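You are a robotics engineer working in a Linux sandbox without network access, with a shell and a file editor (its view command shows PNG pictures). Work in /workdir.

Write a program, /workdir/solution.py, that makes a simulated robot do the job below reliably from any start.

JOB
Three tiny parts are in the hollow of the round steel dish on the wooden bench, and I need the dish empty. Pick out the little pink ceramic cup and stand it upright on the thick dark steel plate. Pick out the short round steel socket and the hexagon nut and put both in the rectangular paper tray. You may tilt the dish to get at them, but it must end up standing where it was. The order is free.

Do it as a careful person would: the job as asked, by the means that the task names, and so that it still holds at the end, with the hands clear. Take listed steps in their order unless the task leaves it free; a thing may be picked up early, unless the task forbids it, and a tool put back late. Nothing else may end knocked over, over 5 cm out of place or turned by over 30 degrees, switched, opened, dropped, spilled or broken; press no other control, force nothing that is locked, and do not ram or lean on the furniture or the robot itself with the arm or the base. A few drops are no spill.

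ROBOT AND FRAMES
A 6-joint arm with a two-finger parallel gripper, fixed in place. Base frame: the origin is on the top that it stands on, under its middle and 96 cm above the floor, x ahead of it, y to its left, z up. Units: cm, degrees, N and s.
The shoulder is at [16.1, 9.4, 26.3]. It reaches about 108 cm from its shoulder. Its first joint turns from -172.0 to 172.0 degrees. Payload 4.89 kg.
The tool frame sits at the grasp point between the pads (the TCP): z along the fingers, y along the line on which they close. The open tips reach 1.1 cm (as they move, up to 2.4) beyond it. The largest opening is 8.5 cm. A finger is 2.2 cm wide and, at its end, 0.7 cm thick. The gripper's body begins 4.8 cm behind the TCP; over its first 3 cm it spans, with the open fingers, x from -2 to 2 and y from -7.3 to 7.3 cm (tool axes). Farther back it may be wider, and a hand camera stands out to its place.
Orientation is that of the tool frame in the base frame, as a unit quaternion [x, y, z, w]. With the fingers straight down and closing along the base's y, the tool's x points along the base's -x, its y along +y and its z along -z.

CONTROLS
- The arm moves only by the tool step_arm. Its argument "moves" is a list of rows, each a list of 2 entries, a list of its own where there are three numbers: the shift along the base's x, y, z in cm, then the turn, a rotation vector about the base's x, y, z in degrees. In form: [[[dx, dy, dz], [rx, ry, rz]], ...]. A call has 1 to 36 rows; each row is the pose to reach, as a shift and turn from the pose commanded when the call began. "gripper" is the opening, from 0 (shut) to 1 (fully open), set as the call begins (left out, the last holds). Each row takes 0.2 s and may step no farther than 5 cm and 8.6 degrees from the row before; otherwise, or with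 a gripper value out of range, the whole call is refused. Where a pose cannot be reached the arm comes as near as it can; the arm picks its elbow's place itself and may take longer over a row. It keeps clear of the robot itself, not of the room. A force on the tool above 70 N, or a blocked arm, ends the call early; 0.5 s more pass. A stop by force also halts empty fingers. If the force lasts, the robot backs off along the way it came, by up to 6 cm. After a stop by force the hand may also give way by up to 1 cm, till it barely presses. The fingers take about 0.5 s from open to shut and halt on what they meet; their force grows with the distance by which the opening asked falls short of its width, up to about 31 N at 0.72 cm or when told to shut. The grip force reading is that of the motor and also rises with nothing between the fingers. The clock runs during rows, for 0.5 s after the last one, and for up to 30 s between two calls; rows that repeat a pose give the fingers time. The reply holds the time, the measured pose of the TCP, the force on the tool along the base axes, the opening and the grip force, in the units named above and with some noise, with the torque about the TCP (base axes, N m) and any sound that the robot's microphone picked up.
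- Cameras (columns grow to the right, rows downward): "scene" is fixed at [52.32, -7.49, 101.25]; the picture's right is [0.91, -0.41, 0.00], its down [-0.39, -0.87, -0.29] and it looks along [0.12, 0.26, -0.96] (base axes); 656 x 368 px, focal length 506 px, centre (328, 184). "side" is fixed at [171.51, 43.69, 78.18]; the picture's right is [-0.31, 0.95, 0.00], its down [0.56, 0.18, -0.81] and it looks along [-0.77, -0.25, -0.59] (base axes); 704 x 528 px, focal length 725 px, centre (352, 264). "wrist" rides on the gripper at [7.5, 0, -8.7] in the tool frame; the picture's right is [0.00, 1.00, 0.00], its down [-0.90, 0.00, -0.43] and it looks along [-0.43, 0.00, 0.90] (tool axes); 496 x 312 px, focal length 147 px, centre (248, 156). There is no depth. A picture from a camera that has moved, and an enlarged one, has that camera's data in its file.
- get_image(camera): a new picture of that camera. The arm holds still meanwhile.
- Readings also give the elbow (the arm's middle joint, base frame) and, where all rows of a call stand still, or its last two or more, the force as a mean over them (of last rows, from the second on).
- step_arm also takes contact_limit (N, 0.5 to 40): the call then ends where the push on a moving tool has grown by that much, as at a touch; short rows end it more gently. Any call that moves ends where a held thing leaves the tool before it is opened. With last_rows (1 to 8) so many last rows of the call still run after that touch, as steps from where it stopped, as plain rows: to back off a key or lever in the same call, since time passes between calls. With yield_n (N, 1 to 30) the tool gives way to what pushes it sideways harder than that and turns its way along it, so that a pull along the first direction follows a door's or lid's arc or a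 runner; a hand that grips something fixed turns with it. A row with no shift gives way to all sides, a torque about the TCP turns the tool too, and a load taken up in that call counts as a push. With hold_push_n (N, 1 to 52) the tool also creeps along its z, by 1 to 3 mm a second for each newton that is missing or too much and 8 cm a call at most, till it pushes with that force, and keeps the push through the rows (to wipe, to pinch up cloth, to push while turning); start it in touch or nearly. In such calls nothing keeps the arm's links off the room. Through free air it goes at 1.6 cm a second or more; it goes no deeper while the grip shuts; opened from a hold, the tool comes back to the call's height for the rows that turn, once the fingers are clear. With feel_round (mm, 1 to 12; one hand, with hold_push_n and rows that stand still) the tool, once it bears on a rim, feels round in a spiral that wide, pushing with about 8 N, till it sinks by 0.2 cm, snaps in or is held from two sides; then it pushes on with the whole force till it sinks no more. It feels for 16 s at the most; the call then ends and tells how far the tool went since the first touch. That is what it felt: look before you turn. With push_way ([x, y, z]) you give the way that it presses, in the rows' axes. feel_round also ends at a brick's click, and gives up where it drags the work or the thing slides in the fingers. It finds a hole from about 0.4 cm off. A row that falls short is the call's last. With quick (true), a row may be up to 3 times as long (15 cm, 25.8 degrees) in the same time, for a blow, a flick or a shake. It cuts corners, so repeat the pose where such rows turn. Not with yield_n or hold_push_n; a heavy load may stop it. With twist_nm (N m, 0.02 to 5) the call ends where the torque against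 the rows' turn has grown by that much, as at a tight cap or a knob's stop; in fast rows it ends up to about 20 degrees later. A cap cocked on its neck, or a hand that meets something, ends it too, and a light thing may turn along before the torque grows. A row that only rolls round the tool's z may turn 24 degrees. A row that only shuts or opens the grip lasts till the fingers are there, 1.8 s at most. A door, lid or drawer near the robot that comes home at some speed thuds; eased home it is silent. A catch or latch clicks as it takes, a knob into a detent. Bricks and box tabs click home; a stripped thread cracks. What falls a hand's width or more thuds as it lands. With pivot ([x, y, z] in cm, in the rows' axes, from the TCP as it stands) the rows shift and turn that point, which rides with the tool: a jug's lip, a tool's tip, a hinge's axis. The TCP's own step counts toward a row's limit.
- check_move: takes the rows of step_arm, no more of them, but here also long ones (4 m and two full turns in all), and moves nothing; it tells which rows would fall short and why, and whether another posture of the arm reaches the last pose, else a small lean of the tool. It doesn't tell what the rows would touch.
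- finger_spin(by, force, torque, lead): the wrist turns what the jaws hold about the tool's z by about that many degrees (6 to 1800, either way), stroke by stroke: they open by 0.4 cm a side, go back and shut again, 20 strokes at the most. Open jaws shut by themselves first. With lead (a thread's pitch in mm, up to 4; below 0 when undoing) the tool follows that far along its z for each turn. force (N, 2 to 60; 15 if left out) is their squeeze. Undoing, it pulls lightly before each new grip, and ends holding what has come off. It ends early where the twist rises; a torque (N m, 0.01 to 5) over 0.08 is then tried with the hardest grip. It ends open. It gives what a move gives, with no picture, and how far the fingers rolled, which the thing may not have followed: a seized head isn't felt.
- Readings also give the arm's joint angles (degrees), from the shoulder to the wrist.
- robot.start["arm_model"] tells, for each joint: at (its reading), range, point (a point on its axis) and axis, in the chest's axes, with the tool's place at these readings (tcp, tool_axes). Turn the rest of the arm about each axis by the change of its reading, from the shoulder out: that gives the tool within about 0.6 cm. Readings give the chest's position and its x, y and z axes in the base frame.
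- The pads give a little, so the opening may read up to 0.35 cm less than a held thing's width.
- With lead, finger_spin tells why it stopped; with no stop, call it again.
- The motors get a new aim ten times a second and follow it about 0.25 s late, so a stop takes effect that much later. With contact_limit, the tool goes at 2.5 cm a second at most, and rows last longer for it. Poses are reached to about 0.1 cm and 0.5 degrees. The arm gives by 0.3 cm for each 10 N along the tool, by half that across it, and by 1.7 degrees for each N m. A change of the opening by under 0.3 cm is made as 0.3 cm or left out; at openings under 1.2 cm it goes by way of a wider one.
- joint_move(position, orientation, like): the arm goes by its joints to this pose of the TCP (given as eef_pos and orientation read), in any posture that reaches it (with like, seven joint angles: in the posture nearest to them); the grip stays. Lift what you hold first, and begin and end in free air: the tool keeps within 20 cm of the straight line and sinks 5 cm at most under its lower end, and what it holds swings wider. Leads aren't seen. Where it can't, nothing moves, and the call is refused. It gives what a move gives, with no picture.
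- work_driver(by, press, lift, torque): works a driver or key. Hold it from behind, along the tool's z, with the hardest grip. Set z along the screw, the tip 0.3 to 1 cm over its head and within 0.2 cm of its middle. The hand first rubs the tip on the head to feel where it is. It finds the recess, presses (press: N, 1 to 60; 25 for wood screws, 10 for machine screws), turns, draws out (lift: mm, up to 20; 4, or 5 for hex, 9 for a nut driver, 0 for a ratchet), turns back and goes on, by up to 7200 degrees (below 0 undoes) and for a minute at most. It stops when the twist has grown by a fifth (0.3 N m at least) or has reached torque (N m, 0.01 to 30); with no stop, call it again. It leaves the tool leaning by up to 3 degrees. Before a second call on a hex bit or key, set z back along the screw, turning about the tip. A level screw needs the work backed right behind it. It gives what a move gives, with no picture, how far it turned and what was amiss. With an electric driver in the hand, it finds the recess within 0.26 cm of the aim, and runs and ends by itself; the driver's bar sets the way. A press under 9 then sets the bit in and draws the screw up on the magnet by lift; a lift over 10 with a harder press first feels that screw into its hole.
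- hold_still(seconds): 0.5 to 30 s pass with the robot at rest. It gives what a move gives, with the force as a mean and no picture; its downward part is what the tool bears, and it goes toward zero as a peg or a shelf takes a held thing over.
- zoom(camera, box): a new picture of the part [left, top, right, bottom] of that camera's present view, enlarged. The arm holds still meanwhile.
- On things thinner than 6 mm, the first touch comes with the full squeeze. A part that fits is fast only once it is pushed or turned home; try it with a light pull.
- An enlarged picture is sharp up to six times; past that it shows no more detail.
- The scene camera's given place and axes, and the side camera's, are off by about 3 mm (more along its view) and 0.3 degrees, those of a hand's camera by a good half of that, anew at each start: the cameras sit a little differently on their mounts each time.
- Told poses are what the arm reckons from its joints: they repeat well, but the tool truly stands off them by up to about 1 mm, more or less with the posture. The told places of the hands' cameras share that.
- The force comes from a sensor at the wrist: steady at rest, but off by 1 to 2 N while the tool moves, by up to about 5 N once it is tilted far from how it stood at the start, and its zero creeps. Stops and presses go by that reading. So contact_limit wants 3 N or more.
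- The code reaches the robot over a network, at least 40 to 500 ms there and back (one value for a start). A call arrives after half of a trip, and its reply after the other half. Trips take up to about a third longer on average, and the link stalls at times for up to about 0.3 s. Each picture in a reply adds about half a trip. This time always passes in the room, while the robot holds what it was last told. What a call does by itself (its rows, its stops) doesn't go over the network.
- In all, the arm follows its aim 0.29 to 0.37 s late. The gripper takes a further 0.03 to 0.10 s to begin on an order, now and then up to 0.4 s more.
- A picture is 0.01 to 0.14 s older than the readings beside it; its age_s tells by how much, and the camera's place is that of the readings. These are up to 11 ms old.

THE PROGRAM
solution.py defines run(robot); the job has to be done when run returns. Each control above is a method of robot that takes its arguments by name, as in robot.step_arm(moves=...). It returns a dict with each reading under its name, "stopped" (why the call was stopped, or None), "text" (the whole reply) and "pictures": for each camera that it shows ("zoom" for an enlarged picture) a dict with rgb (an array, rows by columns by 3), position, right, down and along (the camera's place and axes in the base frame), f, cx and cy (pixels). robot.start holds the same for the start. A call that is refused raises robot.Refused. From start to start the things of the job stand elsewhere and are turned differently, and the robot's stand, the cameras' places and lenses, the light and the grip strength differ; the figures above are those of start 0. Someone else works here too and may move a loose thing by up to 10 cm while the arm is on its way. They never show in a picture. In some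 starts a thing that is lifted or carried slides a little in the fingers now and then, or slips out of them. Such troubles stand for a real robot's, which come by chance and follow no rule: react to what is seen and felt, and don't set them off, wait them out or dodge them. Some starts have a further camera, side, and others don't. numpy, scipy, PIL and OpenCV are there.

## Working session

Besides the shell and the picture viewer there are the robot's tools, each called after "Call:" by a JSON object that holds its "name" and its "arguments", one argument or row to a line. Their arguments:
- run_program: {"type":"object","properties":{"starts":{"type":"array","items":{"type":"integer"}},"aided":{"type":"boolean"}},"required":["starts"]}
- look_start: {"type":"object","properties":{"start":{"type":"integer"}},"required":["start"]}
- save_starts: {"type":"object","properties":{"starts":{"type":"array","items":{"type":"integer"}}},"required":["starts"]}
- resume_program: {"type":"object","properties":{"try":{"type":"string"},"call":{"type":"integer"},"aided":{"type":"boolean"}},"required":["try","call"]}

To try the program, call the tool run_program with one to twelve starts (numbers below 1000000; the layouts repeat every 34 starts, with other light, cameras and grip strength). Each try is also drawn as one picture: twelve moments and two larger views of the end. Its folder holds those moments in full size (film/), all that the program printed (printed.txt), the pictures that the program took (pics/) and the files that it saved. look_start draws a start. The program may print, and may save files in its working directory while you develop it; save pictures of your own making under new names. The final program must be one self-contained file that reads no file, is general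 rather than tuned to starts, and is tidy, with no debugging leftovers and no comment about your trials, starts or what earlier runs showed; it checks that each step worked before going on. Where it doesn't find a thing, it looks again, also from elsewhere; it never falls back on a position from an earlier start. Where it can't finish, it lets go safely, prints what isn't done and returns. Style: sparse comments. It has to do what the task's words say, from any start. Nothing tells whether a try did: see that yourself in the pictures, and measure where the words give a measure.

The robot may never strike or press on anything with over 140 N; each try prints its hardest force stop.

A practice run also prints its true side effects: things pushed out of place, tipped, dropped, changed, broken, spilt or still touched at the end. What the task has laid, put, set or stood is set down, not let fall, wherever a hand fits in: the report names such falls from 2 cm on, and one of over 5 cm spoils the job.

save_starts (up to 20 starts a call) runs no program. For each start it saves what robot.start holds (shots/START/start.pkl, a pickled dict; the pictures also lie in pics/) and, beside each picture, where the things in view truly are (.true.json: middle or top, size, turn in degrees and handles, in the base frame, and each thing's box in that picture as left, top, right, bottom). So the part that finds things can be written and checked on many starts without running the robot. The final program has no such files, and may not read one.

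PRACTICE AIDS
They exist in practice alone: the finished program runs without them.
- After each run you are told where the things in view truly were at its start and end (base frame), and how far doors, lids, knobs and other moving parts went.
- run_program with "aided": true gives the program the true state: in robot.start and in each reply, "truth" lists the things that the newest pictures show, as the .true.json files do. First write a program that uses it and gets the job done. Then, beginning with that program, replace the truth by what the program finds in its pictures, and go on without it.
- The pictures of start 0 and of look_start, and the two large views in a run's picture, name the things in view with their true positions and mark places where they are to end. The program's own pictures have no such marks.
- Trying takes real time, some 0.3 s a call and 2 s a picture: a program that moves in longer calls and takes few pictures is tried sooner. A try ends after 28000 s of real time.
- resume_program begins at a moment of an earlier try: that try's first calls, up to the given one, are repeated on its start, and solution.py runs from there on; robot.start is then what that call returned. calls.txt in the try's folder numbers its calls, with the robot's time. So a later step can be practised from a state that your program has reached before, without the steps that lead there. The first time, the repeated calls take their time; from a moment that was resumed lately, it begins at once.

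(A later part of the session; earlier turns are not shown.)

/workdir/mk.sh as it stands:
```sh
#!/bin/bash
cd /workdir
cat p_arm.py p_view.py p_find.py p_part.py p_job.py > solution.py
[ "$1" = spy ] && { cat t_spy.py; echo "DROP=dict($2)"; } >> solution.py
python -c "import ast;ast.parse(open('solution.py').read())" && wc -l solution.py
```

Call:
{"name": "run_program", "arguments": {
  "starts": [2052,2053,2066,2068,2069,2070,2071,2072,52374,731208,904417,318650]
}}

```text
start 2052: the program ran to its end; ended at 235 s after 146 calls; force stops 0; side effects: none; picture: runs/037_start2052/film.png
truly, at the start (base frame, cm): ceramic nozzle middle [42.9, -11.8, 3.8], turned -45.0 degrees; thick steel plate middle [60.2, -20.1, 0.6], turned -144.0 degrees; socket middle [45.8, -17.4, 2.8], turned -45.0 degrees; paper tray middle [29.3, -25.0, 2.5], turned 20.0 degrees; nut middle [40.1, -16.0, 1.8], turned -45.0 degrees; steel parts dish middle [43.6, -15.3, 2.1], turned -45.0 degrees
truly, at the end (base frame, cm): ceramic nozzle middle [61.5, -22.2, 3.6], turned 13.0 degrees; thick steel plate middle [60.2, -20.1, 0.6], turned -144.0 degrees; socket middle [28.3, -23.1, 1.8], turned -46.0 degrees; paper tray middle [29.3, -25.0, 2.5], turned 20.0 degrees; nut middle [29.8, -26.7, 0.8], turned -130.0 degrees; steel parts dish middle [43.6, -15.3, 2.1], turned -45.0 degrees; measuring jug middle [65.3, -43.2, 7.3], turned 135.0 degrees
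The socket: it is not seen where it was.
Done.

start 2053: the program ran to its end; ended at 266 s after 134 calls; force stops 0; side effects: none; picture: runs/037_start2053/film.png
truly, at the start (base frame, cm): ceramic nozzle middle [78.6, 22.0, -4.2], turned 0.0 degrees; thick steel plate middle [96.0, 27.6, -7.4], turned 99.0 degrees; socket middle [84.6, 20.0, -5.2], turned 0.0 degrees; paper tray middle [55.2, 12.1, -5.5], turned 121.0 degrees; nut middle [79.6, 17.0, -6.2], turned 0.0 degrees
truly, at the end (base frame, cm): ceramic nozzle middle [93.4, 27.3, -4.4], turned 48.0 degrees; thick steel plate middle [96.0, 27.6, -7.4], turned 99.0 degrees; socket middle [56.6, 12.8, -6.2], turned 21.0 degrees; paper tray middle [55.2, 12.1, -5.5], turned 121.0 degrees; nut middle [53.5, 11.2, -7.2], turned -29.0 degrees; steel parts dish middle [81.6, 20.0, -5.9], turned 0.0 degrees; right fitting bench drawer middle [82.8, 14.6, -21.9], slid to 0.0 (shut 0.0, open 38.5)
truly, parts that move: right fitting bench drawer slides from 0 (shut) to 385 (open) mm: 0 at the start, 0 to 0 on the way, 0 at the end
Done.

start 2066: the program ran to its end; ended at 321 s after 208 calls; force stops 0; side effects: none; picture: runs/037_start2066/film.png
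truly, at the start (base frame, cm): ceramic nozzle middle [82.1, 22.0, -4.2], turned 0.0 degrees; thick steel plate middle [105.1, 25.0, -7.4], turned 90.0 degrees; socket middle [88.1, 20.0, -5.2], turned 0.0 degrees; paper tray middle [60.2, -3.5, -5.5], turned 4.0 degrees; nut middle [83.1, 17.0, -6.2], turned 0.0 degrees
truly, at the end (base frame, cm): ceramic nozzle middle [102.4, 24.9, -4.4], turned 45.0 degrees; thick steel plate middle [105.1, 25.0, -7.4], turned 90.0 degrees; socket middle [60.0, -1.3, -6.8], turned -177.0 degrees; paper tray middle [60.2, -3.5, -5.5], turned 4.0 degrees; nut middle [60.3, -5.4, -7.2], turned 34.0 degrees; steel parts dish middle [85.1, 20.0, -5.9], turned 0.0 degrees; right fitting bench drawer middle [87.8, 14.6, -21.9], slid to 0.0 (shut 0.0, open 38.5)
truly, parts that move: right fitting bench drawer slides from 0 (shut) to 385 (open) mm: 0 at the start, 0 to 0 on the way, 0 at the end
The socket: it slipped from the fingers.
The socket: it slipped from the fingers.
Done.

start 2068: the program ran to its end; ended at 270 s after 134 calls; force stops 0; side effects: none; picture: runs/037_start2068/film.png
truly, at the start (base frame, cm): ceramic nozzle middle [72.0, 12.5, -4.2], turned 0.0 degrees; thick steel plate middle [103.0, 24.3, -7.4], turned 26.0 degrees; socket middle [78.0, 10.5, -5.2], turned 0.0 degrees; paper tray middle [51.3, -13.0, -5.5], turned 176.0 degrees; nut middle [73.0, 7.5, -6.2], turned 0.0 degrees; steel parts dish middle [75.0, 10.5, -5.9], turned 0.0 degrees
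truly, at the end (base frame, cm): ceramic nozzle middle [101.6, 20.8, -4.4], turned 32.0 degrees; thick steel plate middle [103.0, 24.3, -7.4], turned 26.0 degrees; socket middle [51.2, -11.6, -6.2], turned -103.0 degrees; paper tray middle [51.3, -13.0, -5.5], turned 176.0 degrees; nut middle [51.2, -14.8, -7.2], turned 25.0 degrees; steel parts dish middle [75.0, 10.5, -5.9], turned 0.0 degrees
Done.

start 2069: the program ran to its end; ended at 248 s after 147 calls; force stops 0; side effects: none; picture: runs/037_start2069/film.png
truly, at the start (base frame, cm): ceramic nozzle middle [41.6, -10.4, 3.8], turned -45.0 degrees; thick steel plate middle [52.8, -27.1, 0.6], turned 61.0 degrees; socket middle [44.4, -16.1, 2.8], turned -45.0 degrees; paper tray middle [28.9, 10.3, 2.5], turned 73.0 degrees; nut middle [38.8, -14.7, 1.8], turned -45.0 degrees; steel parts dish middle [42.3, -14.0, 2.1], turned -45.0 degrees; measuring jug middle [64.0, -41.9, 7.3], turned 135.0 degrees
truly, at the end (base frame, cm): ceramic nozzle middle [55.2, -28.1, 3.6], turned 4.0 degrees; thick steel plate middle [52.8, -27.1, 0.6], turned 61.0 degrees; socket middle [30.0, 9.6, 1.8], turned 44.0 degrees; paper tray middle [28.9, 10.3, 2.5], turned 73.0 degrees; nut middle [26.8, 10.9, 0.8], turned -77.0 degrees; steel parts dish middle [42.3, -14.0, 2.1], turned -45.0 degrees; right fitting bench drawer middle [33.5, -12.8, -13.9], slid to 0.0 (shut 0.0, open 38.5)
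truly, parts that move: right fitting bench drawer slides from 0 (shut) to 385 (open) mm: 0 at the start, 0 to 0 on the way, 0 at the end
The socket: it is not seen where it was.
Done.

start 2070: the program ran to its end; ended at 299 s after 174 calls; force stops 0; side effects: none; picture: runs/037_start2070/film.png
truly, at the start (base frame, cm): ceramic nozzle middle [22.0, -35.5, 3.8], turned -90.0 degrees; thick steel plate middle [30.3, -62.8, 0.6], turned -115.0 degrees; socket middle [20.0, -41.5, 2.8], turned -90.0 degrees; paper tray middle [23.8, -19.1, 2.5], turned 165.0 degrees; nut middle [17.0, -36.5, 1.8], turned -90.0 degrees; steel parts dish middle [20.0, -38.5, 2.1], turned -90.0 degrees
truly, at the end (base frame, cm): ceramic nozzle middle [32.7, -63.9, 3.6], turned -37.0 degrees; thick steel plate middle [30.3, -62.8, 0.6], turned -115.0 degrees; socket middle [26.1, -19.0, 1.2], turned 47.0 degrees; paper tray middle [23.9, -19.1, 2.5], turned 165.0 degrees; nut middle [21.0, -20.2, 0.8], turned -166.0 degrees; steel parts dish middle [20.0, -38.5, 2.1], turned -90.0 degrees; right fitting bench drawer middle [14.6, -32.8, -13.9], slid to 0.0 (shut 0.0, open 38.5)
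truly, parts that move: right fitting bench drawer slides from 0 (shut) to 385 (open) mm: 0 at the start, 0 to 0 on the way, 0 at the end
The socket: it slipped from the fingers.
The nut: it slipped from the fingers.
Done.

start 2071: the program ran to its end; ended at 299 s after 184 calls; force stops 0; side effects: none; picture: runs/037_start2071/film.png
truly, at the start (base frame, cm): ceramic nozzle middle [77.0, 22.0, -4.2], turned 0.0 degrees; thick steel plate middle [96.6, 22.8, -7.4], turned -73.0 degrees; socket middle [83.0, 20.0, -5.2], turned 0.0 degrees; paper tray middle [58.2, -3.4, -5.5], turned 24.0 degrees; nut middle [78.0, 17.0, -6.2], turned 0.0 degrees
truly, at the end (base frame, cm): ceramic nozzle middle [94.2, 22.1, -4.4], turned 45.0 degrees; thick steel plate middle [96.6, 22.8, -7.4], turned -73.0 degrees; socket middle [58.9, -5.1, -6.2], turned -108.0 degrees; paper tray middle [58.2, -3.4, -5.5], turned 24.0 degrees; nut middle [57.5, -1.8, -7.2], turned 54.0 degrees; steel parts dish middle [80.0, 20.0, -5.9], turned 0.0 degrees
The socket: it is not seen where it was.
The socket: it slipped from the fingers.
Done.

start 2072: the program ran to its end; ended at 208 s after 132 calls; force stops 0; side effects: none; picture: runs/037_start2072/film.png
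truly, at the start (base frame, cm): ceramic nozzle middle [72.0, 6.7, -4.2], turned 0.0 degrees; thick steel plate middle [95.1, 15.2, -7.4], turned 14.0 degrees; socket middle [78.0, 4.7, -5.2], turned 0.0 degrees; paper tray middle [66.0, -11.9, -5.5], turned -108.0 degrees; nut middle [73.0, 1.7, -6.2], turned 0.0 degrees
truly, at the end (base frame, cm): ceramic nozzle middle [95.7, 12.7, -4.4], turned 39.0 degrees; thick steel plate middle [95.1, 15.2, -7.4], turned 14.0 degrees; socket middle [64.0, -11.7, -6.2], turned -27.0 degrees; paper tray middle [66.0, -11.9, -5.5], turned -108.0 degrees; nut middle [67.0, -14.7, -7.2], turned -78.0 degrees; steel parts dish middle [75.0, 4.7, -5.9], turned 0.0 degrees; measuring jug middle [110.0, 0.3, -0.7], turned 180.0 degrees
Done.

start 52374: the program ran to its end; ended at 229 s after 139 calls; force stops 0; side effects: none; picture: runs/037_start52374/film.png
truly, at the start (base frame, cm): ceramic nozzle middle [21.9, -26.4, 3.8], turned -90.0 degrees; thick steel plate middle [31.1, -50.4, 0.6], turned 67.0 degrees; socket middle [19.9, -32.4, 2.8], turned -90.0 degrees; paper tray middle [31.7, 1.1, 2.5], turned -180.0 degrees; nut middle [16.9, -27.4, 1.8], turned -90.0 degrees; steel parts dish middle [19.9, -29.4, 2.1], turned -90.0 degrees
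truly, at the end (base frame, cm): ceramic nozzle middle [33.3, -51.2, 3.6], turned -31.0 degrees; thick steel plate middle [31.1, -50.4, 0.6], turned 67.0 degrees; socket middle [31.4, 2.9, 1.8], turned -105.0 degrees; paper tray middle [31.7, 1.1, 2.5], turned -180.0 degrees; nut middle [34.1, 1.2, 0.8], turned -60.0 degrees; steel parts dish middle [19.9, -29.4, 2.1], turned -90.0 degrees
Done.

start 731208: the program ran to its end; ended at 328 s after 154 calls; force stops 0; side effects: none; picture: runs/037_start731208/film.png
truly, at the start (base frame, cm): ceramic nozzle middle [72.0, 0.3, -4.2], turned 0.0 degrees; thick steel plate middle [109.6, 11.5, -7.4], turned 40.0 degrees; socket middle [78.0, -1.7, -5.2], turned 0.0 degrees; paper tray middle [49.0, -14.0, -5.5], turned 157.0 degrees; nut middle [73.0, -4.7, -6.2], turned 0.0 degrees; steel parts dish middle [75.0, -1.7, -5.9], turned 0.0 degrees
truly, at the end (base frame, cm): ceramic nozzle middle [105.5, 11.3, -4.4], turned 38.0 degrees; thick steel plate middle [109.6, 11.5, -7.4], turned 40.0 degrees; socket middle [48.4, -15.8, -6.2], turned 76.0 degrees; paper tray middle [49.0, -14.0, -5.5], turned 157.0 degrees; nut middle [49.5, -12.4, -7.2], turned 8.0 degrees; steel parts dish middle [75.0, -1.7, -5.9], turned 0.0 degrees
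truly, parts that move: right fitting bench drawer slides from 0 (shut) to 385 (open) mm: 0 at the start, 0 to 0 on the way, 0 at the end
The socket: it is not seen where it was.
Done.

start 904417: the program ran to its end; ended at 221 s after 132 calls; force stops 0; side effects: none; picture: runs/037_start904417/film.png
truly, at the start (base frame, cm): ceramic nozzle middle [72.0, -2.5, -4.2], turned 0.0 degrees; thick steel plate middle [105.1, 9.8, -7.4], turned 96.0 degrees; socket middle [78.0, -4.5, -5.2], turned 0.0 degrees; paper tray middle [50.8, -11.9, -5.5], turned 127.0 degrees; nut middle [73.0, -7.5, -6.2], turned 0.0 degrees; steel parts dish middle [75.0, -4.5, -5.9], turned 0.0 degrees
truly, at the end (base frame, cm): ceramic nozzle middle [102.7, 9.5, -4.4], turned 25.0 degrees; thick steel plate middle [105.1, 9.8, -7.4], turned 96.0 degrees; socket middle [49.2, -12.8, -6.2], turned 46.0 degrees; paper tray middle [50.8, -11.9, -5.5], turned 127.0 degrees; nut middle [52.2, -10.8, -7.2], turned -23.0 degrees; steel parts dish middle [75.0, -4.5, -5.9], turned 0.0 degrees
Done.

start 318650: the program ran to its end; ended at 228 s after 136 calls; force stops 0; side effects: none; picture: runs/037_start318650/film.png
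truly, at the start (base frame, cm): ceramic nozzle middle [85.1, 17.0, -4.2], turned 0.0 degrees; thick steel plate middle [105.4, 12.6, -7.4], turned -93.0 degrees; socket middle [91.1, 15.0, -5.2], turned 0.0 degrees; paper tray middle [54.6, 18.4, -5.5], turned -139.0 degrees; nut middle [86.1, 12.0, -6.2], turned 0.0 degrees; steel parts dish middle [88.1, 15.0, -5.9], turned 0.0 degrees
truly, at the end (base frame, cm): ceramic nozzle middle [102.9, 12.8, -4.4], turned 27.0 degrees; thick steel plate middle [105.4, 12.6, -7.4], turned -93.0 degrees; socket middle [53.5, 19.9, -6.2], turned -59.0 degrees; paper tray middle [54.6, 18.4, -5.5], turned -139.0 degrees; nut middle [55.7, 17.1, -7.2], turned -109.0 degrees; steel parts dish middle [88.1, 15.0, -5.9], turned 0.0 degrees
Done.
```

View /workdir/runs/036_start2042/film.png

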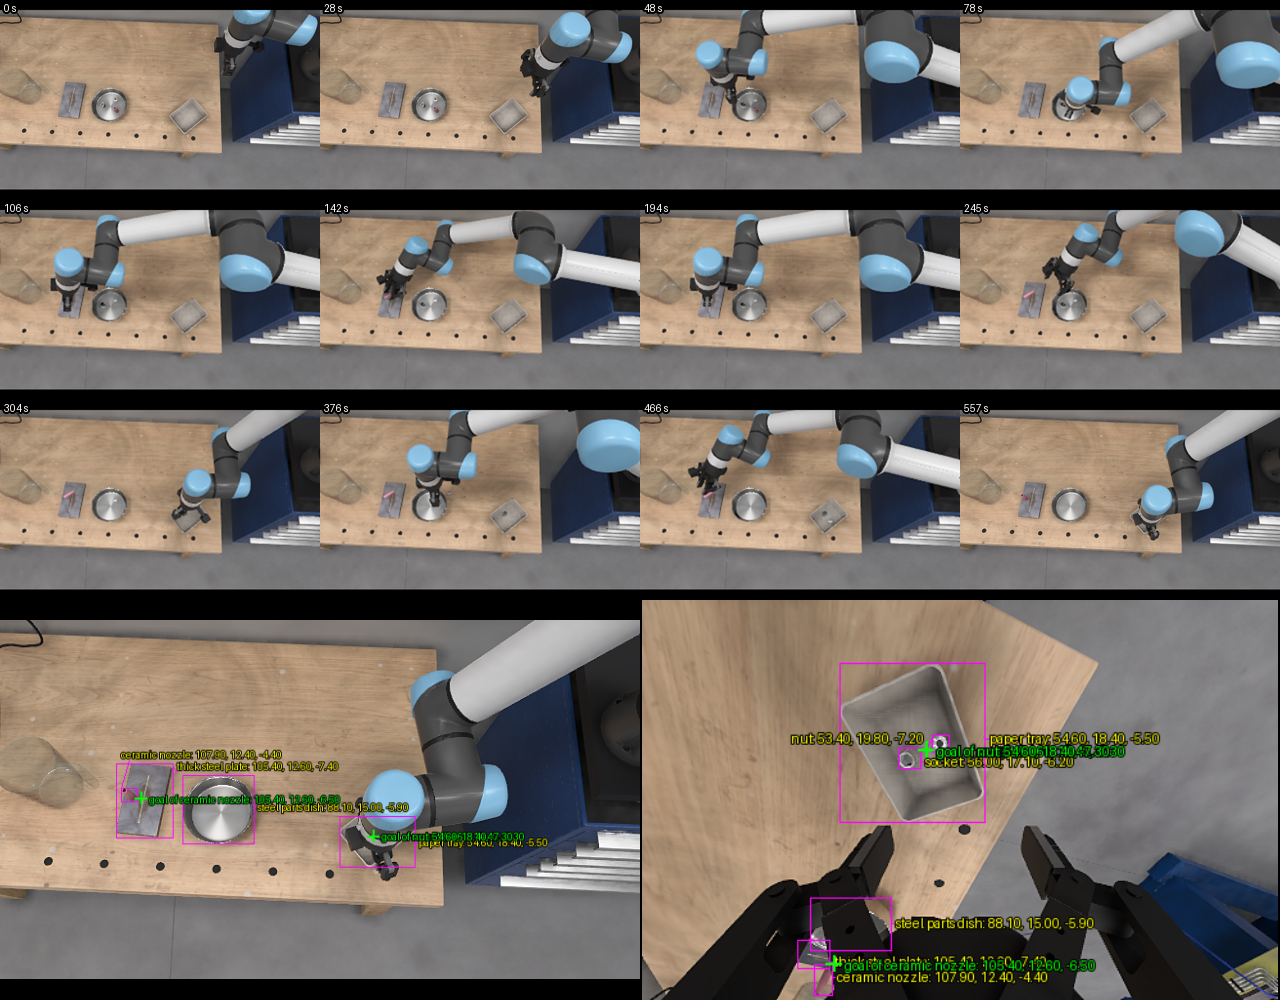

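View /workdir/runs/036_start2050/film.png

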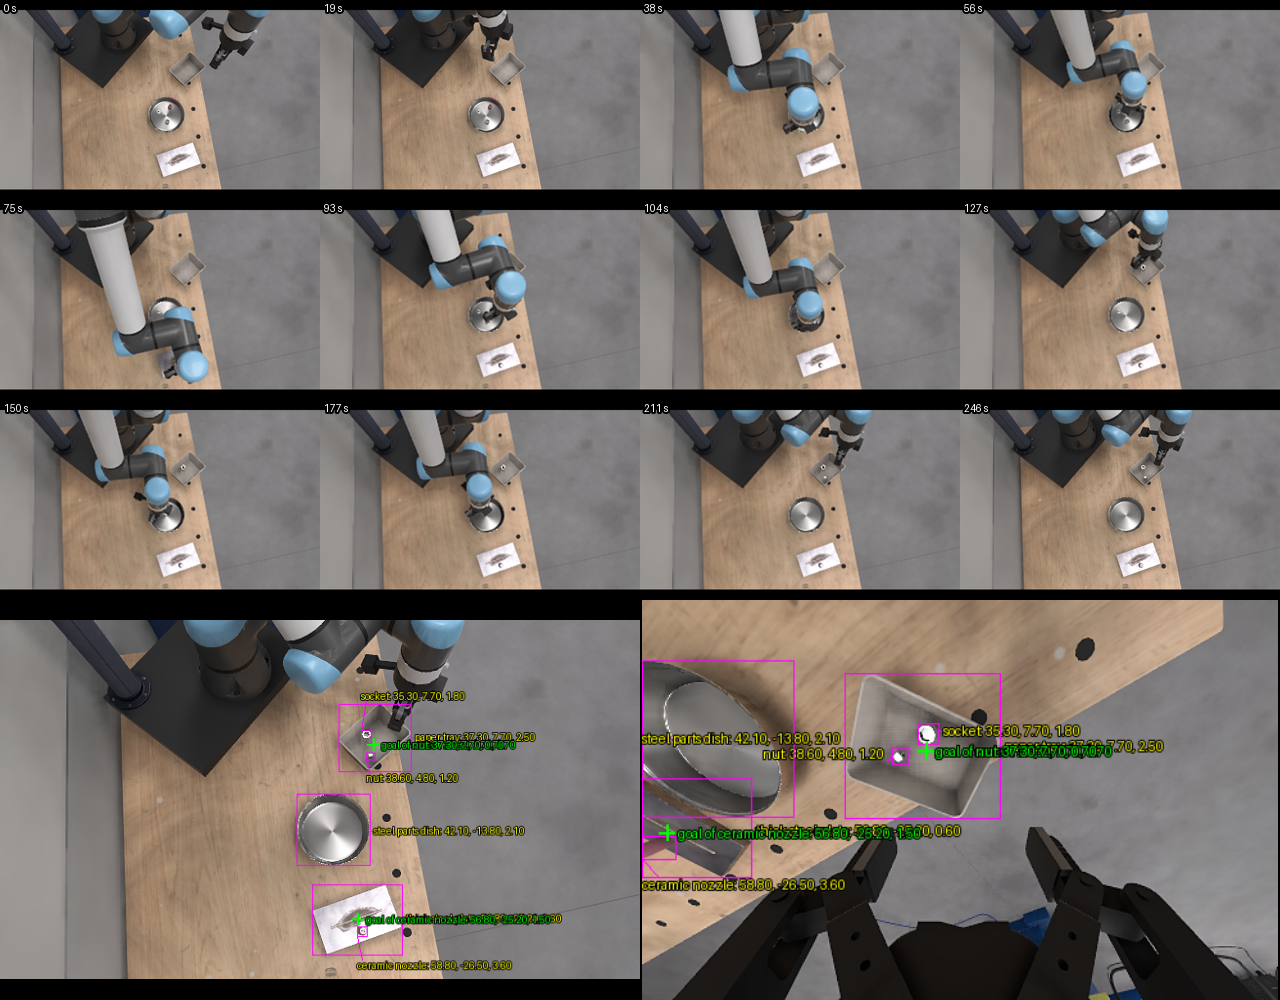

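```bash
cd /workdir && ls runs/036_start2050 runs/036_start2050/pics | head -80; cat runs/036_start2050/calls.txt | tail -60 | cut -c1-200; ls runs/036_start2042/pics | wc -l
```

```text
runs/036_start2050:
calls.txt
film
film.png
pics
printed.txt
solution.py

runs/036_start2050/pics:
000_scene.json
000_scene.png
000_side.json
000_side.png
000_wrist.json
000_wrist.png
005_wrist.json
005_wrist.png
008_zoom.json
008_zoom.png
011_zoom.json
011_zoom.png
015_wrist.json
015_wrist.png
016_scene.json
016_scene.png
020_wrist.json
020_wrist.png
021_scene.json
021_scene.png
024_zoom.json
024_zoom.png
028_zoom.json
028_zoom.png
035_zoom.json
035_zoom.png
037_zoom.json
037_zoom.png
041_zoom.json
041_zoom.png
045_zoom.json
045_zoom.png
046_zoom.json
046_zoom.png
057_zoom.json
057_zoom.png
063_zoom.json
063_zoom.png
067_zoom.json
067_zoom.png
070_zoom.json
070_zoom.png
077_zoom.json
077_zoom.png
080_zoom.json
080_zoom.png
083_zoom.json
083_zoom.png
087_zoom.json
087_zoom.png
088_zoom.json
088_zoom.png
099_zoom.json
099_zoom.png
102_zoom.json
102_zoom.png
106_zoom.json
106_zoom.png
109_zoom.json
109_zoom.png
115_zoom.json
115_zoom.png
118_zoom.json
118_zoom.png
128_zoom.json
128_zoom.png
131_zoom.json
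131_zoom.png
137_zoom.json
137_zoom.png
139_zoom.json
96 150.3 s step_arm
97 150.4 s zoom
98 152.0 s step_arm
99 153.1 s step_arm
100 154.4 s step_arm
101 156.2 s step_arm
102 157.5 s step_arm
103 159.0 s step_arm
104 159.7 s check_move
105 162.0 s step_arm
106 162.1 s zoom
107 163.2 s check_move
108 164.7 s step_arm
109 164.8 s zoom
110 167.9 s step_arm
111 168.1 s check_move
112 169.8 s step_arm
113 172.0 s step_arm
114 172.2 s zoom
115 174.5 s step_arm
116 174.6 s zoom
117 176.3 s step_arm
118 177.4 s step_arm
119 178.7 s step_arm
120 180.8 s step_arm
121 181.3 s check_move
122 187.8 s step_arm
123 187.9 s zoom
124 191.7 s step_arm
125 194.8 s step_arm
126 195.9 s step_arm
127 197.2 s step_arm
128 199.5 s step_arm
129 201.0 s step_arm
130 202.0 s check_move
131 207.5 s step_arm
132 207.6 s zoom
133 209.4 s check_move
134 211.2 s step_arm
135 211.2 s zoom
136 214.5 s check_move
137 217.4 s step_arm
138 217.5 s zoom
139 218.7 s check_move
140 220.2 s step_arm
141 220.3 s zoom
142 226.2 s check_move
143 228.5 s step_arm
144 228.6 s zoom
145 229.8 s check_move
146 231.3 s step_arm
147 232.8 s step_arm
148 233.9 s step_arm
149 234.0 s zoom
150 238.6 s check_move
151 242.9 s step_arm
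152 243.0 s zoom
153 244.4 s check_move
154 245.9 s step_arm
155 246.0 s zoom
144
```

```bash
cd /workdir && python - <<'E'
import glob,cv2,numpy as np
fs=sorted(glob.glob('runs/036_start2042/pics/*_zoom.png'))
ims=[]
for f in fs:
    im=cv2.imread(f); h,w=im.shape[:2]; s=190/max(h,w); im=cv2.resize(im,(int(w*s),int(h*s)),interpolation=cv2.INTER_AREA)
    c=np.zeros((190,190,3),np.uint8); c[:im.shape[0],:im.shape[1]]=im; cv2.putText(c,f.split('/')[-1][:3],(2,14),0,.5,(0,255,255),1); ims.append(c)
print(len(ims))
while len(ims)%9: ims.append(ims[0]*0)
cv2.imwrite('sheet2042.png',np.vstack([np.hstack(ims[i:i+9]) for i in range(0,len(ims),9)]))
E
sed -n 25,70p runs/036_start2042/calls.txt | tr '\n' ';'
```

```text
64
25 59.4 s step_arm;26 63.9 s check_move;27 66.5 s step_arm;28 67.9 s step_arm;29 68.3 s zoom;30 72.1 s step_arm;31 72.6 s zoom;32 74.4 s step_arm;33 76.8 s step_arm;34 77.1 s zoom;35 78.0 s check_move;36 81.6 s step_arm;37 82.0 s zoom;38 82.8 s zoom;39 86.4 s step_arm;40 89.9 s step_arm;41 91.3 s step_arm;42 93.0 s step_arm;43 95.4 s step_arm;44 97.3 s step_arm;45 99.1 s check_move;46 101.5 s step_arm;47 101.8 s zoom;48 104.3 s check_move;49 106.0 s step_arm;50 106.4 s zoom;51 110.5 s check_move;52 111.9 s step_arm;53 112.3 s zoom;54 114.6 s check_move;55 116.4 s step_arm;56 116.8 s zoom;57 122.1 s step_arm;58 123.7 s check_move;59 125.9 s step_arm;60 132.7 s step_arm;61 134.1 s step_arm;62 136.3 s step_arm;63 138.8 s step_arm;64 139.2 s zoom;65 141.9 s step_arm;66 142.3 s zoom;67 144.7 s step_arm;68 146.1 s step_arm;69 147.7 s step_arm;70 150.1 s step_arm;
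```

View /workdir/sheet2042.png

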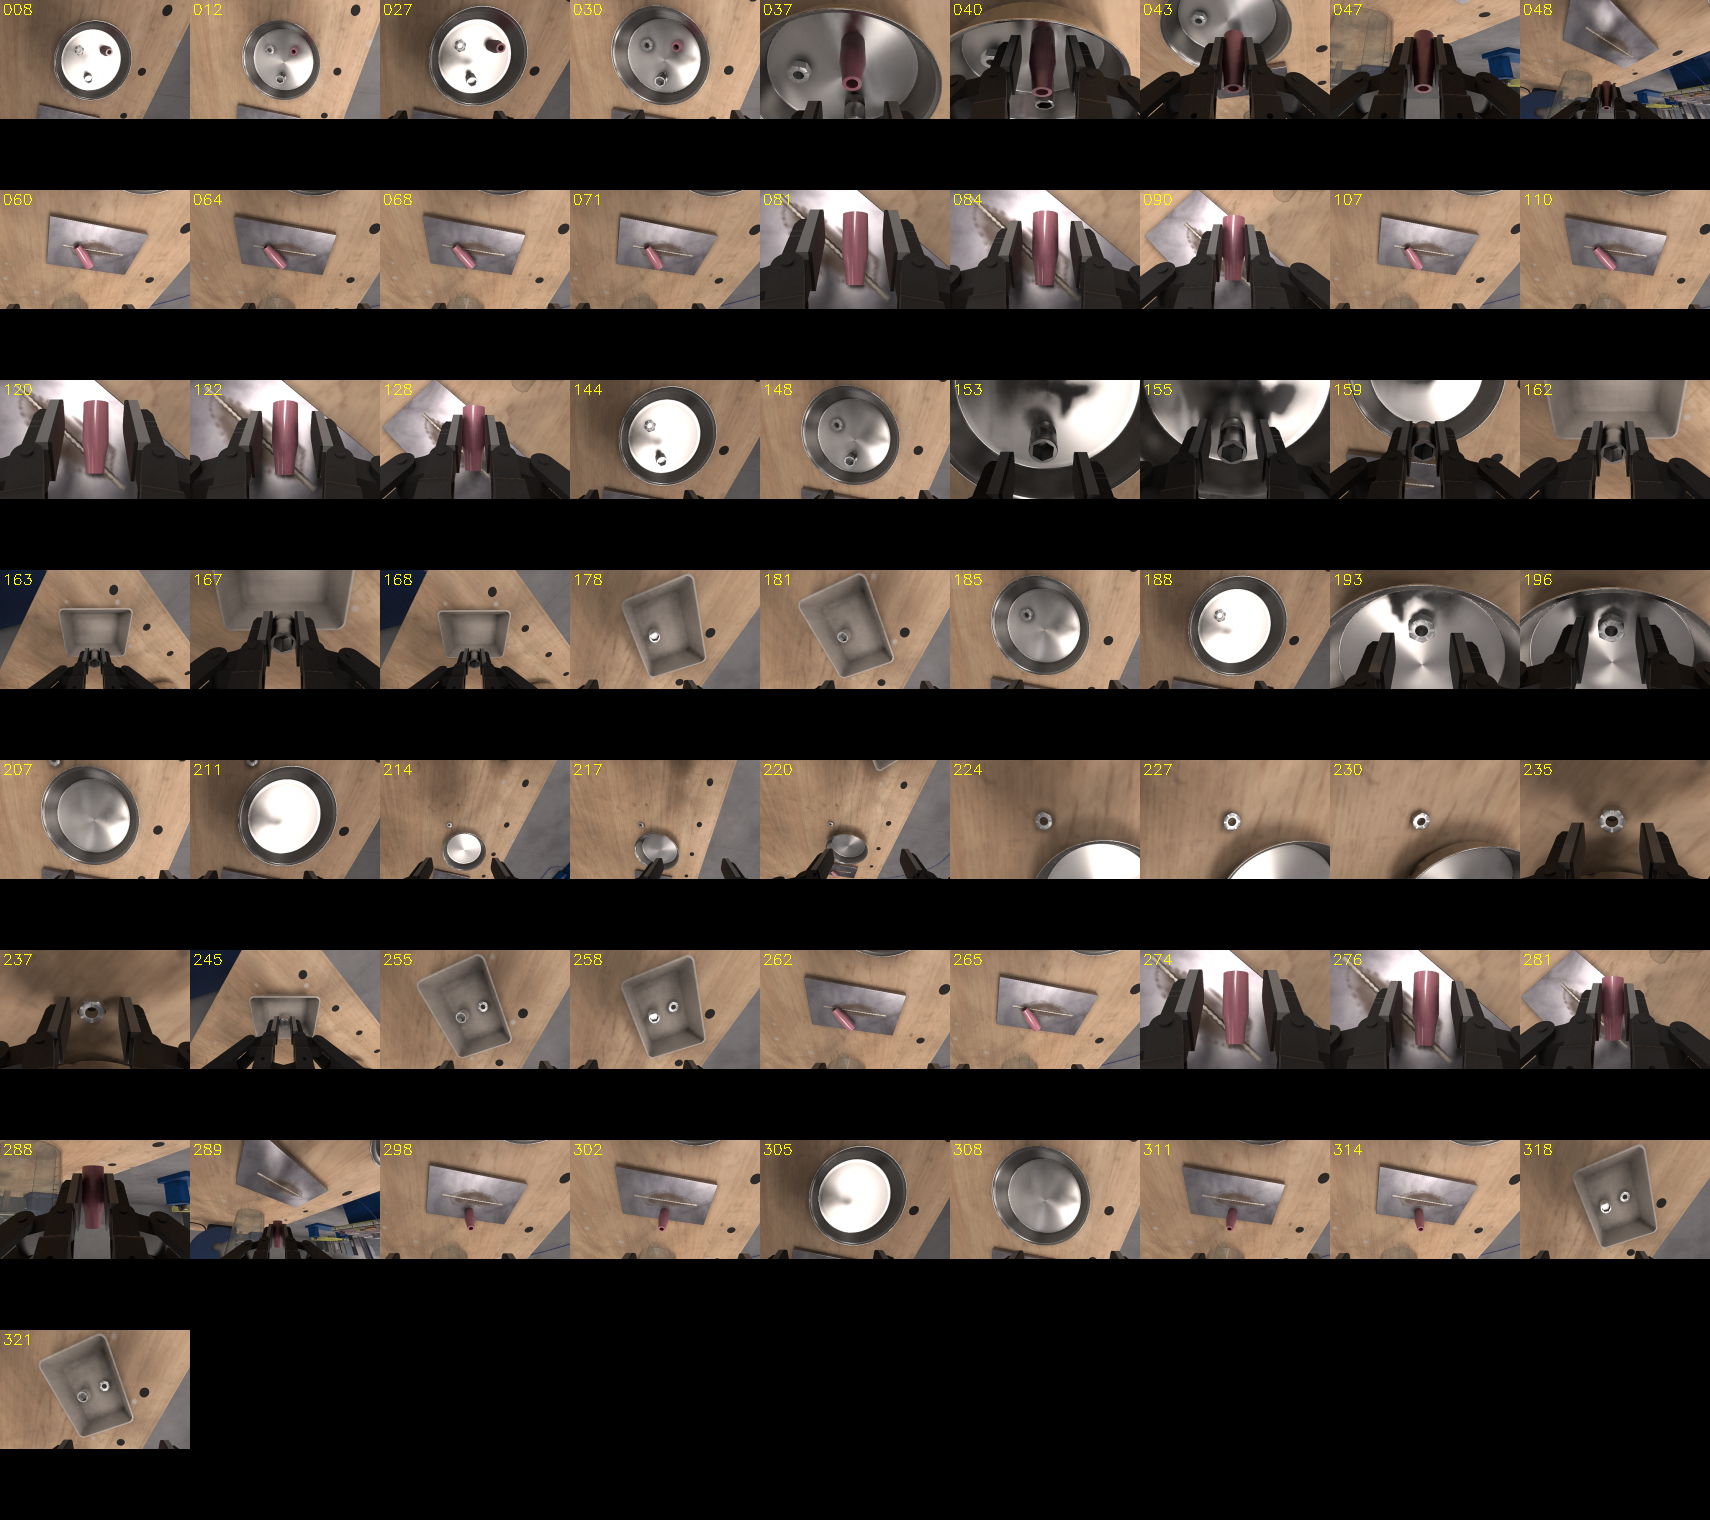

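```bash
cd /workdir && ./mk.sh spy ""
```

```text
1326 solution.py
```

Call:
{"name": "run_program", "arguments": {
  "starts": [2042],
  "aided": true
}}

```text
start 2042: the program ran to its end; ended at 328 s after 177 calls; force stops 0; side effects: none; picture: runs/038_start2042/film.png
truly, at the start (base frame, cm): ceramic nozzle middle [85.1, 17.0, -4.2], turned 0.0 degrees; thick steel plate middle [105.4, 12.6, -7.4], turned -93.0 degrees; socket middle [91.1, 15.0, -5.2], turned 0.0 degrees; paper tray middle [54.6, 18.4, -5.5], turned -139.0 degrees; nut middle [86.1, 12.0, -6.2], turned 0.0 degrees
truly, at the end (base frame, cm): ceramic nozzle middle [102.7, 12.8, -4.4], turned 25.0 degrees; thick steel plate middle [105.4, 12.6, -7.4], turned -93.0 degrees; socket middle [55.9, 17.1, -6.2], turned 10.0 degrees; paper tray middle [54.6, 18.4, -5.5], turned -139.0 degrees; nut middle [53.5, 19.8, -7.2], turned -49.0 degrees; steel parts dish middle [88.1, 15.0, -5.9], turned 0.0 degrees
The socket: it slid in the fingers.
MOVED nut [86.1, 12.0, -6.2] -> [89.6, 17.7, -6.2] tilt 1 in pick/close_in tcp [91.13, 14.86, -3.55]
The socket: it slipped from the fingers.
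Done.
```

```bash
cd /workdir && ./mk.sh && d=$(ls -d runs/*_start2042 | tail -1) && echo $d && grep -n -E "pick|put|SLIDE|MOVED|measure_hold|> best" $d/trace.txt | grep -v " pic " | cut -c1-210 | head -110
```

```text
1240 solution.py
runs/038_start2042
1:   > best  [0.67, [87.28, 15.35, -6.47, 0.0]] 1.4s
15:   > best  [0.64, [88.0, 14.96, -8.0, 0.0]] 0.2s
18:   > best  [0.72, [54.19, 18.08, -8.0, 41.26]] 0.0s
27:   > best  [0.75, [105.57, 12.47, -8.0, 86.86]] 0.0s
39:   > best  [0.6, [88.06, 14.96, -8.0, 0.0]] 0.0s
44:   > best  [0.56, [88.04, 15.0, -8.0, 0.0]] 0.0s
50:25 55.5 pick/grip [90.79, 19.52, 6.27] [11.  0.  0.] [-0.6, -1.1, 0.1] 3.35    
51:27 62.1 pick/approach [84.97, 17.01, 2.62] [-20.  16.   0.] [0.1, -0.8, -0.8] 3.35    
53:28 63.5 pick/close_in [84.95, 17.11, 2.47] [-20.  16.   0.] [-0.4, -0.6, -0.1] 3.35    
56:30 67.7 pick/close_in [84.93, 17.12, -3.59] [-20.  16.   0.] [-1.0, -0.3, 0.3] 3.35    
59:32 69.9 pick/grip [84.93, 17.14, -3.59] [-20.  16.  -0.] [-0.7, -1.2, 0.5] 1.8    
60:33 72.3 pick/rise [84.88, 17.19, 2.48] [-20.  16.  -0.] [0.5, -0.9, -0.6] 1.8   [-0.04 -0.01  0.72] 1
62:   > best  [0.37, [0.12, 0.01, 0.07]] 0.2s
63:   > measure_hold  0.0 0.2s
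64:36 76.6 put/approach [102.72, 12.77, 2.5] [ 7. 16.  0.] [-1.2, -0.7, -0.9] 1.8   [0.03 0.02 0.41] 0
67:   > best  [0.37, [-0.01, 0.02, 2.0]] 0.3s
68:   > measure_hold  0.0 0.4s
70:   > best  [0.46, [105.29, 12.77, -8.0, 86.46]] 0.0s
72:39 81.3 put/set_down [102.62, 12.79, -1.71] [ 8. 16. -0.] [-0.7, 0.0, -0.1] 1.8   [ 0.03 -0.    0.4 ] 0
73:40 85.1 put/set_down/lower_and_open [102.63, 12.77, -4.03] [ 8. 16. -0.] [-0.5, -0.4, 0.6] 1.8 stopped in row 14: the force on the tool changed by as much as was asked; the commanded po  [0.03 0.02 0.38] 0
74:41 86.5 put/set_down/lower_and_open [102.6, 12.79, -3.95] [ 8. 16. -0.] [-0.8, -0.9, -0.1] 1.8   [ 0.   -0.    0.36] 0
75:42 88.1 put/set_down/lower_and_open/grip [102.6, 12.79, -3.95] [ 8. 16. -0.] [-0.3, -0.4, 0.3] 2.88   [ 0.03 -0.    0.46] 0
76:43 90.5 put/set_down/withdraw/rise [102.65, 12.77, 2.52] [ 8. 16. -0.] [-0.7, -1.1, -1.0] 2.88    
77:44 92.3 put/set_down/withdraw/grip [102.65, 12.77, 2.5] [ 8. 16. -0.] [-0.3, -0.7, -1.1] 8.53    
81:   > best  [0.5, [105.27, 12.81, -8.0, 86.58]] 0.0s
86:   > best  [0.46, [105.3, 12.73, -8.0, 86.56]] 0.0s
93:   > best  [0.6, [88.05, 14.94, -8.0, 0.0]] 0.0s
98:   > best  [0.54, [88.03, 15.0, -8.0, 0.0]] 0.0s
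103:57 113.6 pick/grip [90.77, 19.56, 6.28] [10. -0. -0.] [-0.8, -1.3, -0.7] 3.27    
104:59 116.5 pick/approach [90.92, 14.94, 2.53] [9. 0. 0.] [0.0, -0.2, 0.0] 3.27    
106:60 118.5 pick/close_in [91.0, 15.05, 0.31] [ 8. -0. -0.] [-0.3, -1.0, 0.4] 3.27    
109:62 122.0 pick/close_in [91.02, 14.96, -3.87] [ 8. -0. -0.] [-0.5, -0.3, -0.2] 3.27    
112:64 124.2 pick/grip [91.02, 14.96, -3.88] [ 9. -0. -0.] [-0.4, -0.5, 0.1] 1.85    
113:65 126.6 pick/rise [90.98, 14.96, 2.45] [ 9. -0. -0.] [-0.1, -0.7, -0.8] 1.68   [-0.11 -0.06  3.35] 3
115:   > best  [0.26, [2.23, -0.01, -0.21]] 0.2s
116:   > measure_hold  2.23 0.2s
127:   > best  [0.59, [88.05, 14.95, -8.0, 0.0]] 0.0s
132:   > best  [0.52, [88.02, 15.01, -8.0, 0.0]] 0.0s
137:80 151.8 pick/grip [90.75, 19.48, 6.3] [10. -0. -0.] [0.1, -0.8, -0.3] 3.33    
138:82 154.3 pick/approach [91.15, 14.84, 2.57] [15. -0.  0.] [-0.2, -0.9, -0.1] 3.33    
140:83 156.5 pick/close_in [91.08, 14.84, 0.31] [15.  0. -0.] [-0.2, 0.1, -0.1] 3.33    
143:MOVED nut [86.1, 12.0, -6.2] -> [89.6, 17.7, -6.2] tilt 1 in pick/close_in tcp [91.13, 14.86, -3.55]
144:85 159.9 pick/close_in [91.13, 14.86, -3.55] [15.  0.  0.] [-0.2, -0.3, 0.4] 3.33 stopped in row 7: the force on the tool changed by as much as was asked; the commanded pos   
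145:86 161.4 pick/close_in [91.1, 14.83, -3.39] [15. -0. -0.] [-0.2, -0.5, -0.5] 3.33    
148:88 163.7 pick/grip [91.1, 14.83, -3.38] [15. -0. -0.] [-0.3, -0.4, -0.6] 1.85    
149:89 165.6 pick/rise [91.09, 14.84, 2.42] [15.  0. -0.] [-0.9, -0.1, -1.1] 0.0 stopped in row 6: the held thing left the tool; the commanded pose is now the measured one  [-0.11  0.06  7.62] 0
155:   > best  [0.59, [88.05, 14.95, -8.0, 0.0]] 0.0s
160:   > best  [0.55, [88.04, 15.0, -8.0, 0.0]] 0.0s
165:98 179.2 pick/grip [90.81, 19.53, 6.27] [10. -0. -0.] [0.1, -0.3, -0.8] 3.27    
166:100 182.9 pick/approach [91.09, 14.8, 2.51] [-35.  -0.  -0.] [-0.2, -0.7, 0.0] 3.27    
168:101 185.0 pick/close_in [91.04, 14.8, 0.35] [-35.   0.   0.] [-0.1, -0.1, 0.1] 3.27    
171:103 188.5 pick/close_in [91.12, 14.9, -3.89] [-35.  -0.   0.] [-0.6, -0.9, 0.3] 3.27    
174:105 190.7 pick/grip [91.11, 14.9, -3.89] [-35.  -0.  -0.] [-0.9, -0.8, 0.2] 1.88    
175:106 193.1 pick/rise [91.15, 14.96, 2.47] [-35.  -0.  -0.] [0.5, -0.2, -1.1] 1.88   [-0.09 -0.02  1.27] 0
177:   > best  [0.33, [0.21, -0.05, 0.15]] 0.1s
178:   > measure_hold  0.0 0.2s
179:109 199.6 put/approach [55.77, 16.74, 2.56] [-49.  -0.  -0.] [-0.2, -0.7, -0.4] 1.68   [-0.06 -0.    1.36] 0
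182:   > best  [0.26, [0.18, -0.06, 0.27]] 0.1s
183:   > measure_hold  0.0 0.2s
185:   > best  [0.49, [54.57, 18.53, -8.0, 41.07]] 0.0s
187:113 204.3 put/approach [55.75, 17.16, 2.42] [-49.  -0.  -0.] [-0.4, -1.0, -0.5] 1.68   [-0.09 -0.    1.32] 0
190:   > best  [0.25, [0.13, -0.03, -0.02]] 0.1s
191:   > measure_hold  0.0 0.2s
193:   > best  [0.49, [54.58, 18.55, -8.0, 41.07]] 0.0s
195:116 209.3 put/set_down [55.76, 17.14, -2.77] [-49.  -0.  -0.] [-0.3, -0.1, -0.6] 1.68   [-0.06  0.    1.33] 0
196:117 212.8 put/set_down/lower_and_open [55.82, 17.17, -4.85] [-49.  -0.  -0.] [-0.2, -0.8, 0.6] 1.68 stopped in row 13: the force on the tool changed by as much as was asked; the commanded po  [-0.11  0.01  
197:118 214.2 put/set_down/lower_and_open [55.8, 17.16, -4.77] [-49.  -0.  -0.] [-0.4, -0.2, -1.0] 1.68   [-0.12  0.04  1.33] 0
198:119 215.8 put/set_down/lower_and_open/grip [55.8, 17.16, -4.77] [-49.  -0.  -0.] [-0.3, -0.1, -0.6] 2.95   [-0.12  0.04  1.43] 0
199:120 218.5 put/set_down/withdraw/rise [55.74, 17.18, 2.5] [-49.  -0.  -0.] [-0.2, -0.6, -1.1] 2.95    
200:121 220.4 put/set_down/withdraw/grip [55.74, 17.19, 2.48] [-49.  -0.  -0.] [-0.2, -0.9, -0.9] 8.53    
204:   > best  [0.64, [54.59, 18.36, -8.0, 40.99]] 0.0s
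209:   > best  [0.54, [54.6, 18.36, -8.0, 41.0]] 0.0s
216:   > best  [0.6, [88.0, 15.06, -8.0, 0.0]] 0.0s
221:   > best  [0.54, [88.04, 15.0, -8.0, 0.0]] 0.0s
225:134 244.1 pick/grip [92.2, 11.76, 6.28] [10. -0. -0.] [-0.7, 0.0, -0.6] 3.33    
226:136 247.5 pick/approach [89.54, 17.71, 2.55] [39. -0.  0.] [0.2, -0.8, 0.0] 3.33    
228:137 250.5 pick/close_in [89.58, 17.67, -1.87] [39. -0.  0.] [0.4, -0.2, -0.5] 3.33    
231:139 253.1 pick/close_in [89.56, 17.68, -3.99] [39. -0.  0.] [0.2, -0.3, -0.2] 3.33    
234:141 255.4 pick/close_in [89.56, 17.67, -4.33] [39. -0.  0.] [-0.2, -1.1, 0.4] 3.33 stopped in row 4: the force on the tool changed by as much as was asked; the commanded pos   
235:142 256.8 pick/close_in [89.55, 17.65, -4.08] [39. -0.  0.] [-0.4, -0.5, -0.4] 3.33    
236:143 258.4 pick/grip [89.55, 17.64, -4.08] [39.  0.  0.] [-0.6, -0.7, -0.8] 1.65    
237:144 260.8 pick/rise [89.49, 17.65, 2.53] [39.  0.  0.] [-0.2, -0.9, -0.7] 1.65   [-0.03  0.02  2.13] 0
238:   > measure_hold  . 0.0s
239:146 266.4 put/approach [53.38, 19.74, 2.52] [-49.   0.  -0.] [0.4, -0.3, -0.4] 1.65   [-0.04  0.    2.12] 1
241:   > measure_hold  . 0.0s
243:   > best  [0.43, [54.47, 18.64, -8.0, 41.09]] 0.0s
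245:148 270.7 put/set_down [53.44, 19.75, -2.98] [-49.   0.   0.] [0.0, -1.2, 0.4] 1.65   [-0.07  0.    2.12] 0
246:149 274.3 put/set_down/lower_and_open [53.45, 19.76, -5.2] [-49.   0.   0.] [0.1, -0.3, 0.4] 1.65 stopped in row 13: the force on the tool changed by as much as was asked; the commanded po  [0.   0.05 2.  ]
247:150 275.6 put/set_down/lower_and_open [53.43, 19.76, -5.11] [-49.   0.   0.] [0.1, -0.7, -1.2] 1.65   [-0.01  0.07  1.99] 0
248:151 277.3 put/set_down/lower_and_open/grip [53.44, 19.76, -5.11] [-49.   0.   0.] [0.0, -0.1, -0.3] 2.75   [-0.01  0.06  2.09] 0
249:152 279.9 put/set_down/withdraw/rise [53.43, 19.77, 2.51] [-49.   0.   0.] [0.5, -0.8, -0.8] 2.75    
250:153 281.7 put/set_down/withdraw/grip [53.44, 19.77, 2.5] [-49.   0.   0.] [0.2, -0.4, -0.8] 8.53    
254:   > best  [0.64, [54.46, 18.53, -8.0, 41.04]] 0.0s
259:   > best  [0.53, [54.58, 18.36, -8.0, 41.04]] 0.0s
267:   > best  [0.59, [87.99, 15.09, -8.0, 0.0]] 0.0s
272:   > best  [0.54, [88.02, 15.02, -8.0, 0.0]] 0.0s
281:   > best  [0.49, [105.29, 12.83, -8.0, 86.42]] 0.0s
286:   > best  [0.46, [105.31, 12.74, -8.0, 86.52]] 0.0s
293:   > best  [0.64, [54.56, 18.37, -8.0, 41.06]] 0.0s
298:   > best  [0.53, [54.57, 18.38, -8.0, 41.18]] 0.0s
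```

```bash
cd /workdir && cat > solution.py <<'E'
def run(robot):
    s = robot.start
    print(s.get("eef_pos"), s.get("orientation"), s.get("force"), s.get("grip_width"), s.get("stopped"))
    r = robot.get_image(camera="wrist")
    for t in r["truth"]:
        if "nozzle" in t["name"]:
            print({k: t[k] for k in t if k in ("centre", "tilt", "turn", "yaw")})
E
```

```text
(no output)
```

Call:
{"name": "resume_program", "arguments": {
  "try": "036_start2042",
  "call": 39,
  "aided": true
}}

```text
start 2042: the program ran to its end; ended at 87 s after 1 calls; force stops 0; side effects: nozzle is still touched; picture: runs/039_start2042/film.png
truly, at the start (base frame, cm): ceramic nozzle middle [85.1, 17.0, -4.2], turned 0.0 degrees; thick steel plate middle [105.4, 12.6, -7.4], turned -93.0 degrees; socket middle [91.1, 15.0, -5.2], turned 0.0 degrees; paper tray middle [54.6, 18.4, -5.5], turned -139.0 degrees; nut middle [86.1, 12.0, -6.2], turned 0.0 degrees
truly, at the end (base frame, cm): ceramic nozzle middle [107.9, 12.6, -2.3], turned 54.0 degrees; thick steel plate middle [105.4, 12.6, -7.4], turned -93.0 degrees; socket middle [91.1, 15.0, -5.2], turned 0.0 degrees; paper tray middle [54.6, 18.4, -5.5], turned -139.0 degrees; nut middle [86.1, 12.0, -6.2], turned 0.0 degrees; measuring jug middle [123.0, 10.6, -0.7], turned 180.0 degrees; steel parts dish middle [88.1, 15.0, -5.9], turned 0.0 degrees
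[107.42, 12.31, -1.81] [-0.263, 0.904, 0.092, 0.325] [-0.7, -0.9, 0.6] 1.8 None
{'centre': [107.9, 12.6, -2.3], 'yaw': 54.0, 'tilt': 24}
```

Call:
{"name": "resume_program", "arguments": {
  "try": "036_start2042",
  "call": 40,
  "aided": true
}}

```text
start 2042: the program ran to its end; ended at 91 s after 1 calls; force stops 0; side effects: nozzle is still touched; picture: runs/040_start2042/film.png
truly, at the start (base frame, cm): ceramic nozzle middle [85.1, 17.0, -4.2], turned 0.0 degrees; thick steel plate middle [105.4, 12.6, -7.4], turned -93.0 degrees; socket middle [91.1, 15.0, -5.2], turned 0.0 degrees; paper tray middle [54.6, 18.4, -5.5], turned -139.0 degrees; nut middle [86.1, 12.0, -6.2], turned 0.0 degrees
truly, at the end (base frame, cm): ceramic nozzle middle [107.9, 12.6, -4.3], turned 54.0 degrees; thick steel plate middle [105.4, 12.6, -7.4], turned -93.0 degrees; socket middle [91.1, 15.0, -5.2], turned 0.0 degrees; paper tray middle [54.6, 18.4, -5.5], turned -139.0 degrees; nut middle [86.1, 12.0, -6.2], turned 0.0 degrees; measuring jug middle [123.0, 10.6, -0.7], turned 180.0 degrees; steel parts dish middle [88.1, 15.0, -5.9], turned 0.0 degrees
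[107.44, 12.28, -3.79] [-0.263, 0.904, 0.091, 0.325] [-0.7, -0.6, 0.5] 1.8 stopped in row 13: the force on the tool changed by as much as was asked; the commanded pose now lies on the row's line, as far along as the tool got
{'centre': [107.9, 12.6, -4.3], 'yaw': 54.0, 'tilt': 24}
```

Call:
{"name": "resume_program", "arguments": {
  "try": "036_start2042",
  "call": 42,
  "aided": true
}}

```text
start 2042: the program ran to its end; ended at 94 s after 1 calls; force stops 0; side effects: nozzle tipped; picture: runs/041_start2042/film.png
truly, at the start (base frame, cm): ceramic nozzle middle [85.1, 17.0, -4.2], turned 0.0 degrees; thick steel plate middle [105.4, 12.6, -7.4], turned -93.0 degrees; socket middle [91.1, 15.0, -5.2], turned 0.0 degrees; paper tray middle [54.6, 18.4, -5.5], turned -139.0 degrees; nut middle [86.1, 12.0, -6.2], turned 0.0 degrees
truly, at the end (base frame, cm): ceramic nozzle middle [106.3, 10.9, -5.9], turned 129.0 degrees; thick steel plate middle [105.4, 12.6, -7.4], turned -93.0 degrees; socket middle [91.1, 15.0, -5.2], turned 0.0 degrees; paper tray middle [54.6, 18.4, -5.5], turned -139.0 degrees; nut middle [86.1, 12.0, -6.2], turned 0.0 degrees; measuring jug middle [123.0, 10.6, -0.7], turned 180.0 degrees; steel parts dish middle [88.1, 15.0, -5.9], turned 0.0 degrees
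[107.43, 12.28, -3.7] [-0.262, 0.904, 0.091, 0.325] [-1.2, -0.7, -0.3] 2.88 None
{'centre': [106.3, 10.9, -5.9], 'yaw': 129.0, 'tilt': 90}
```

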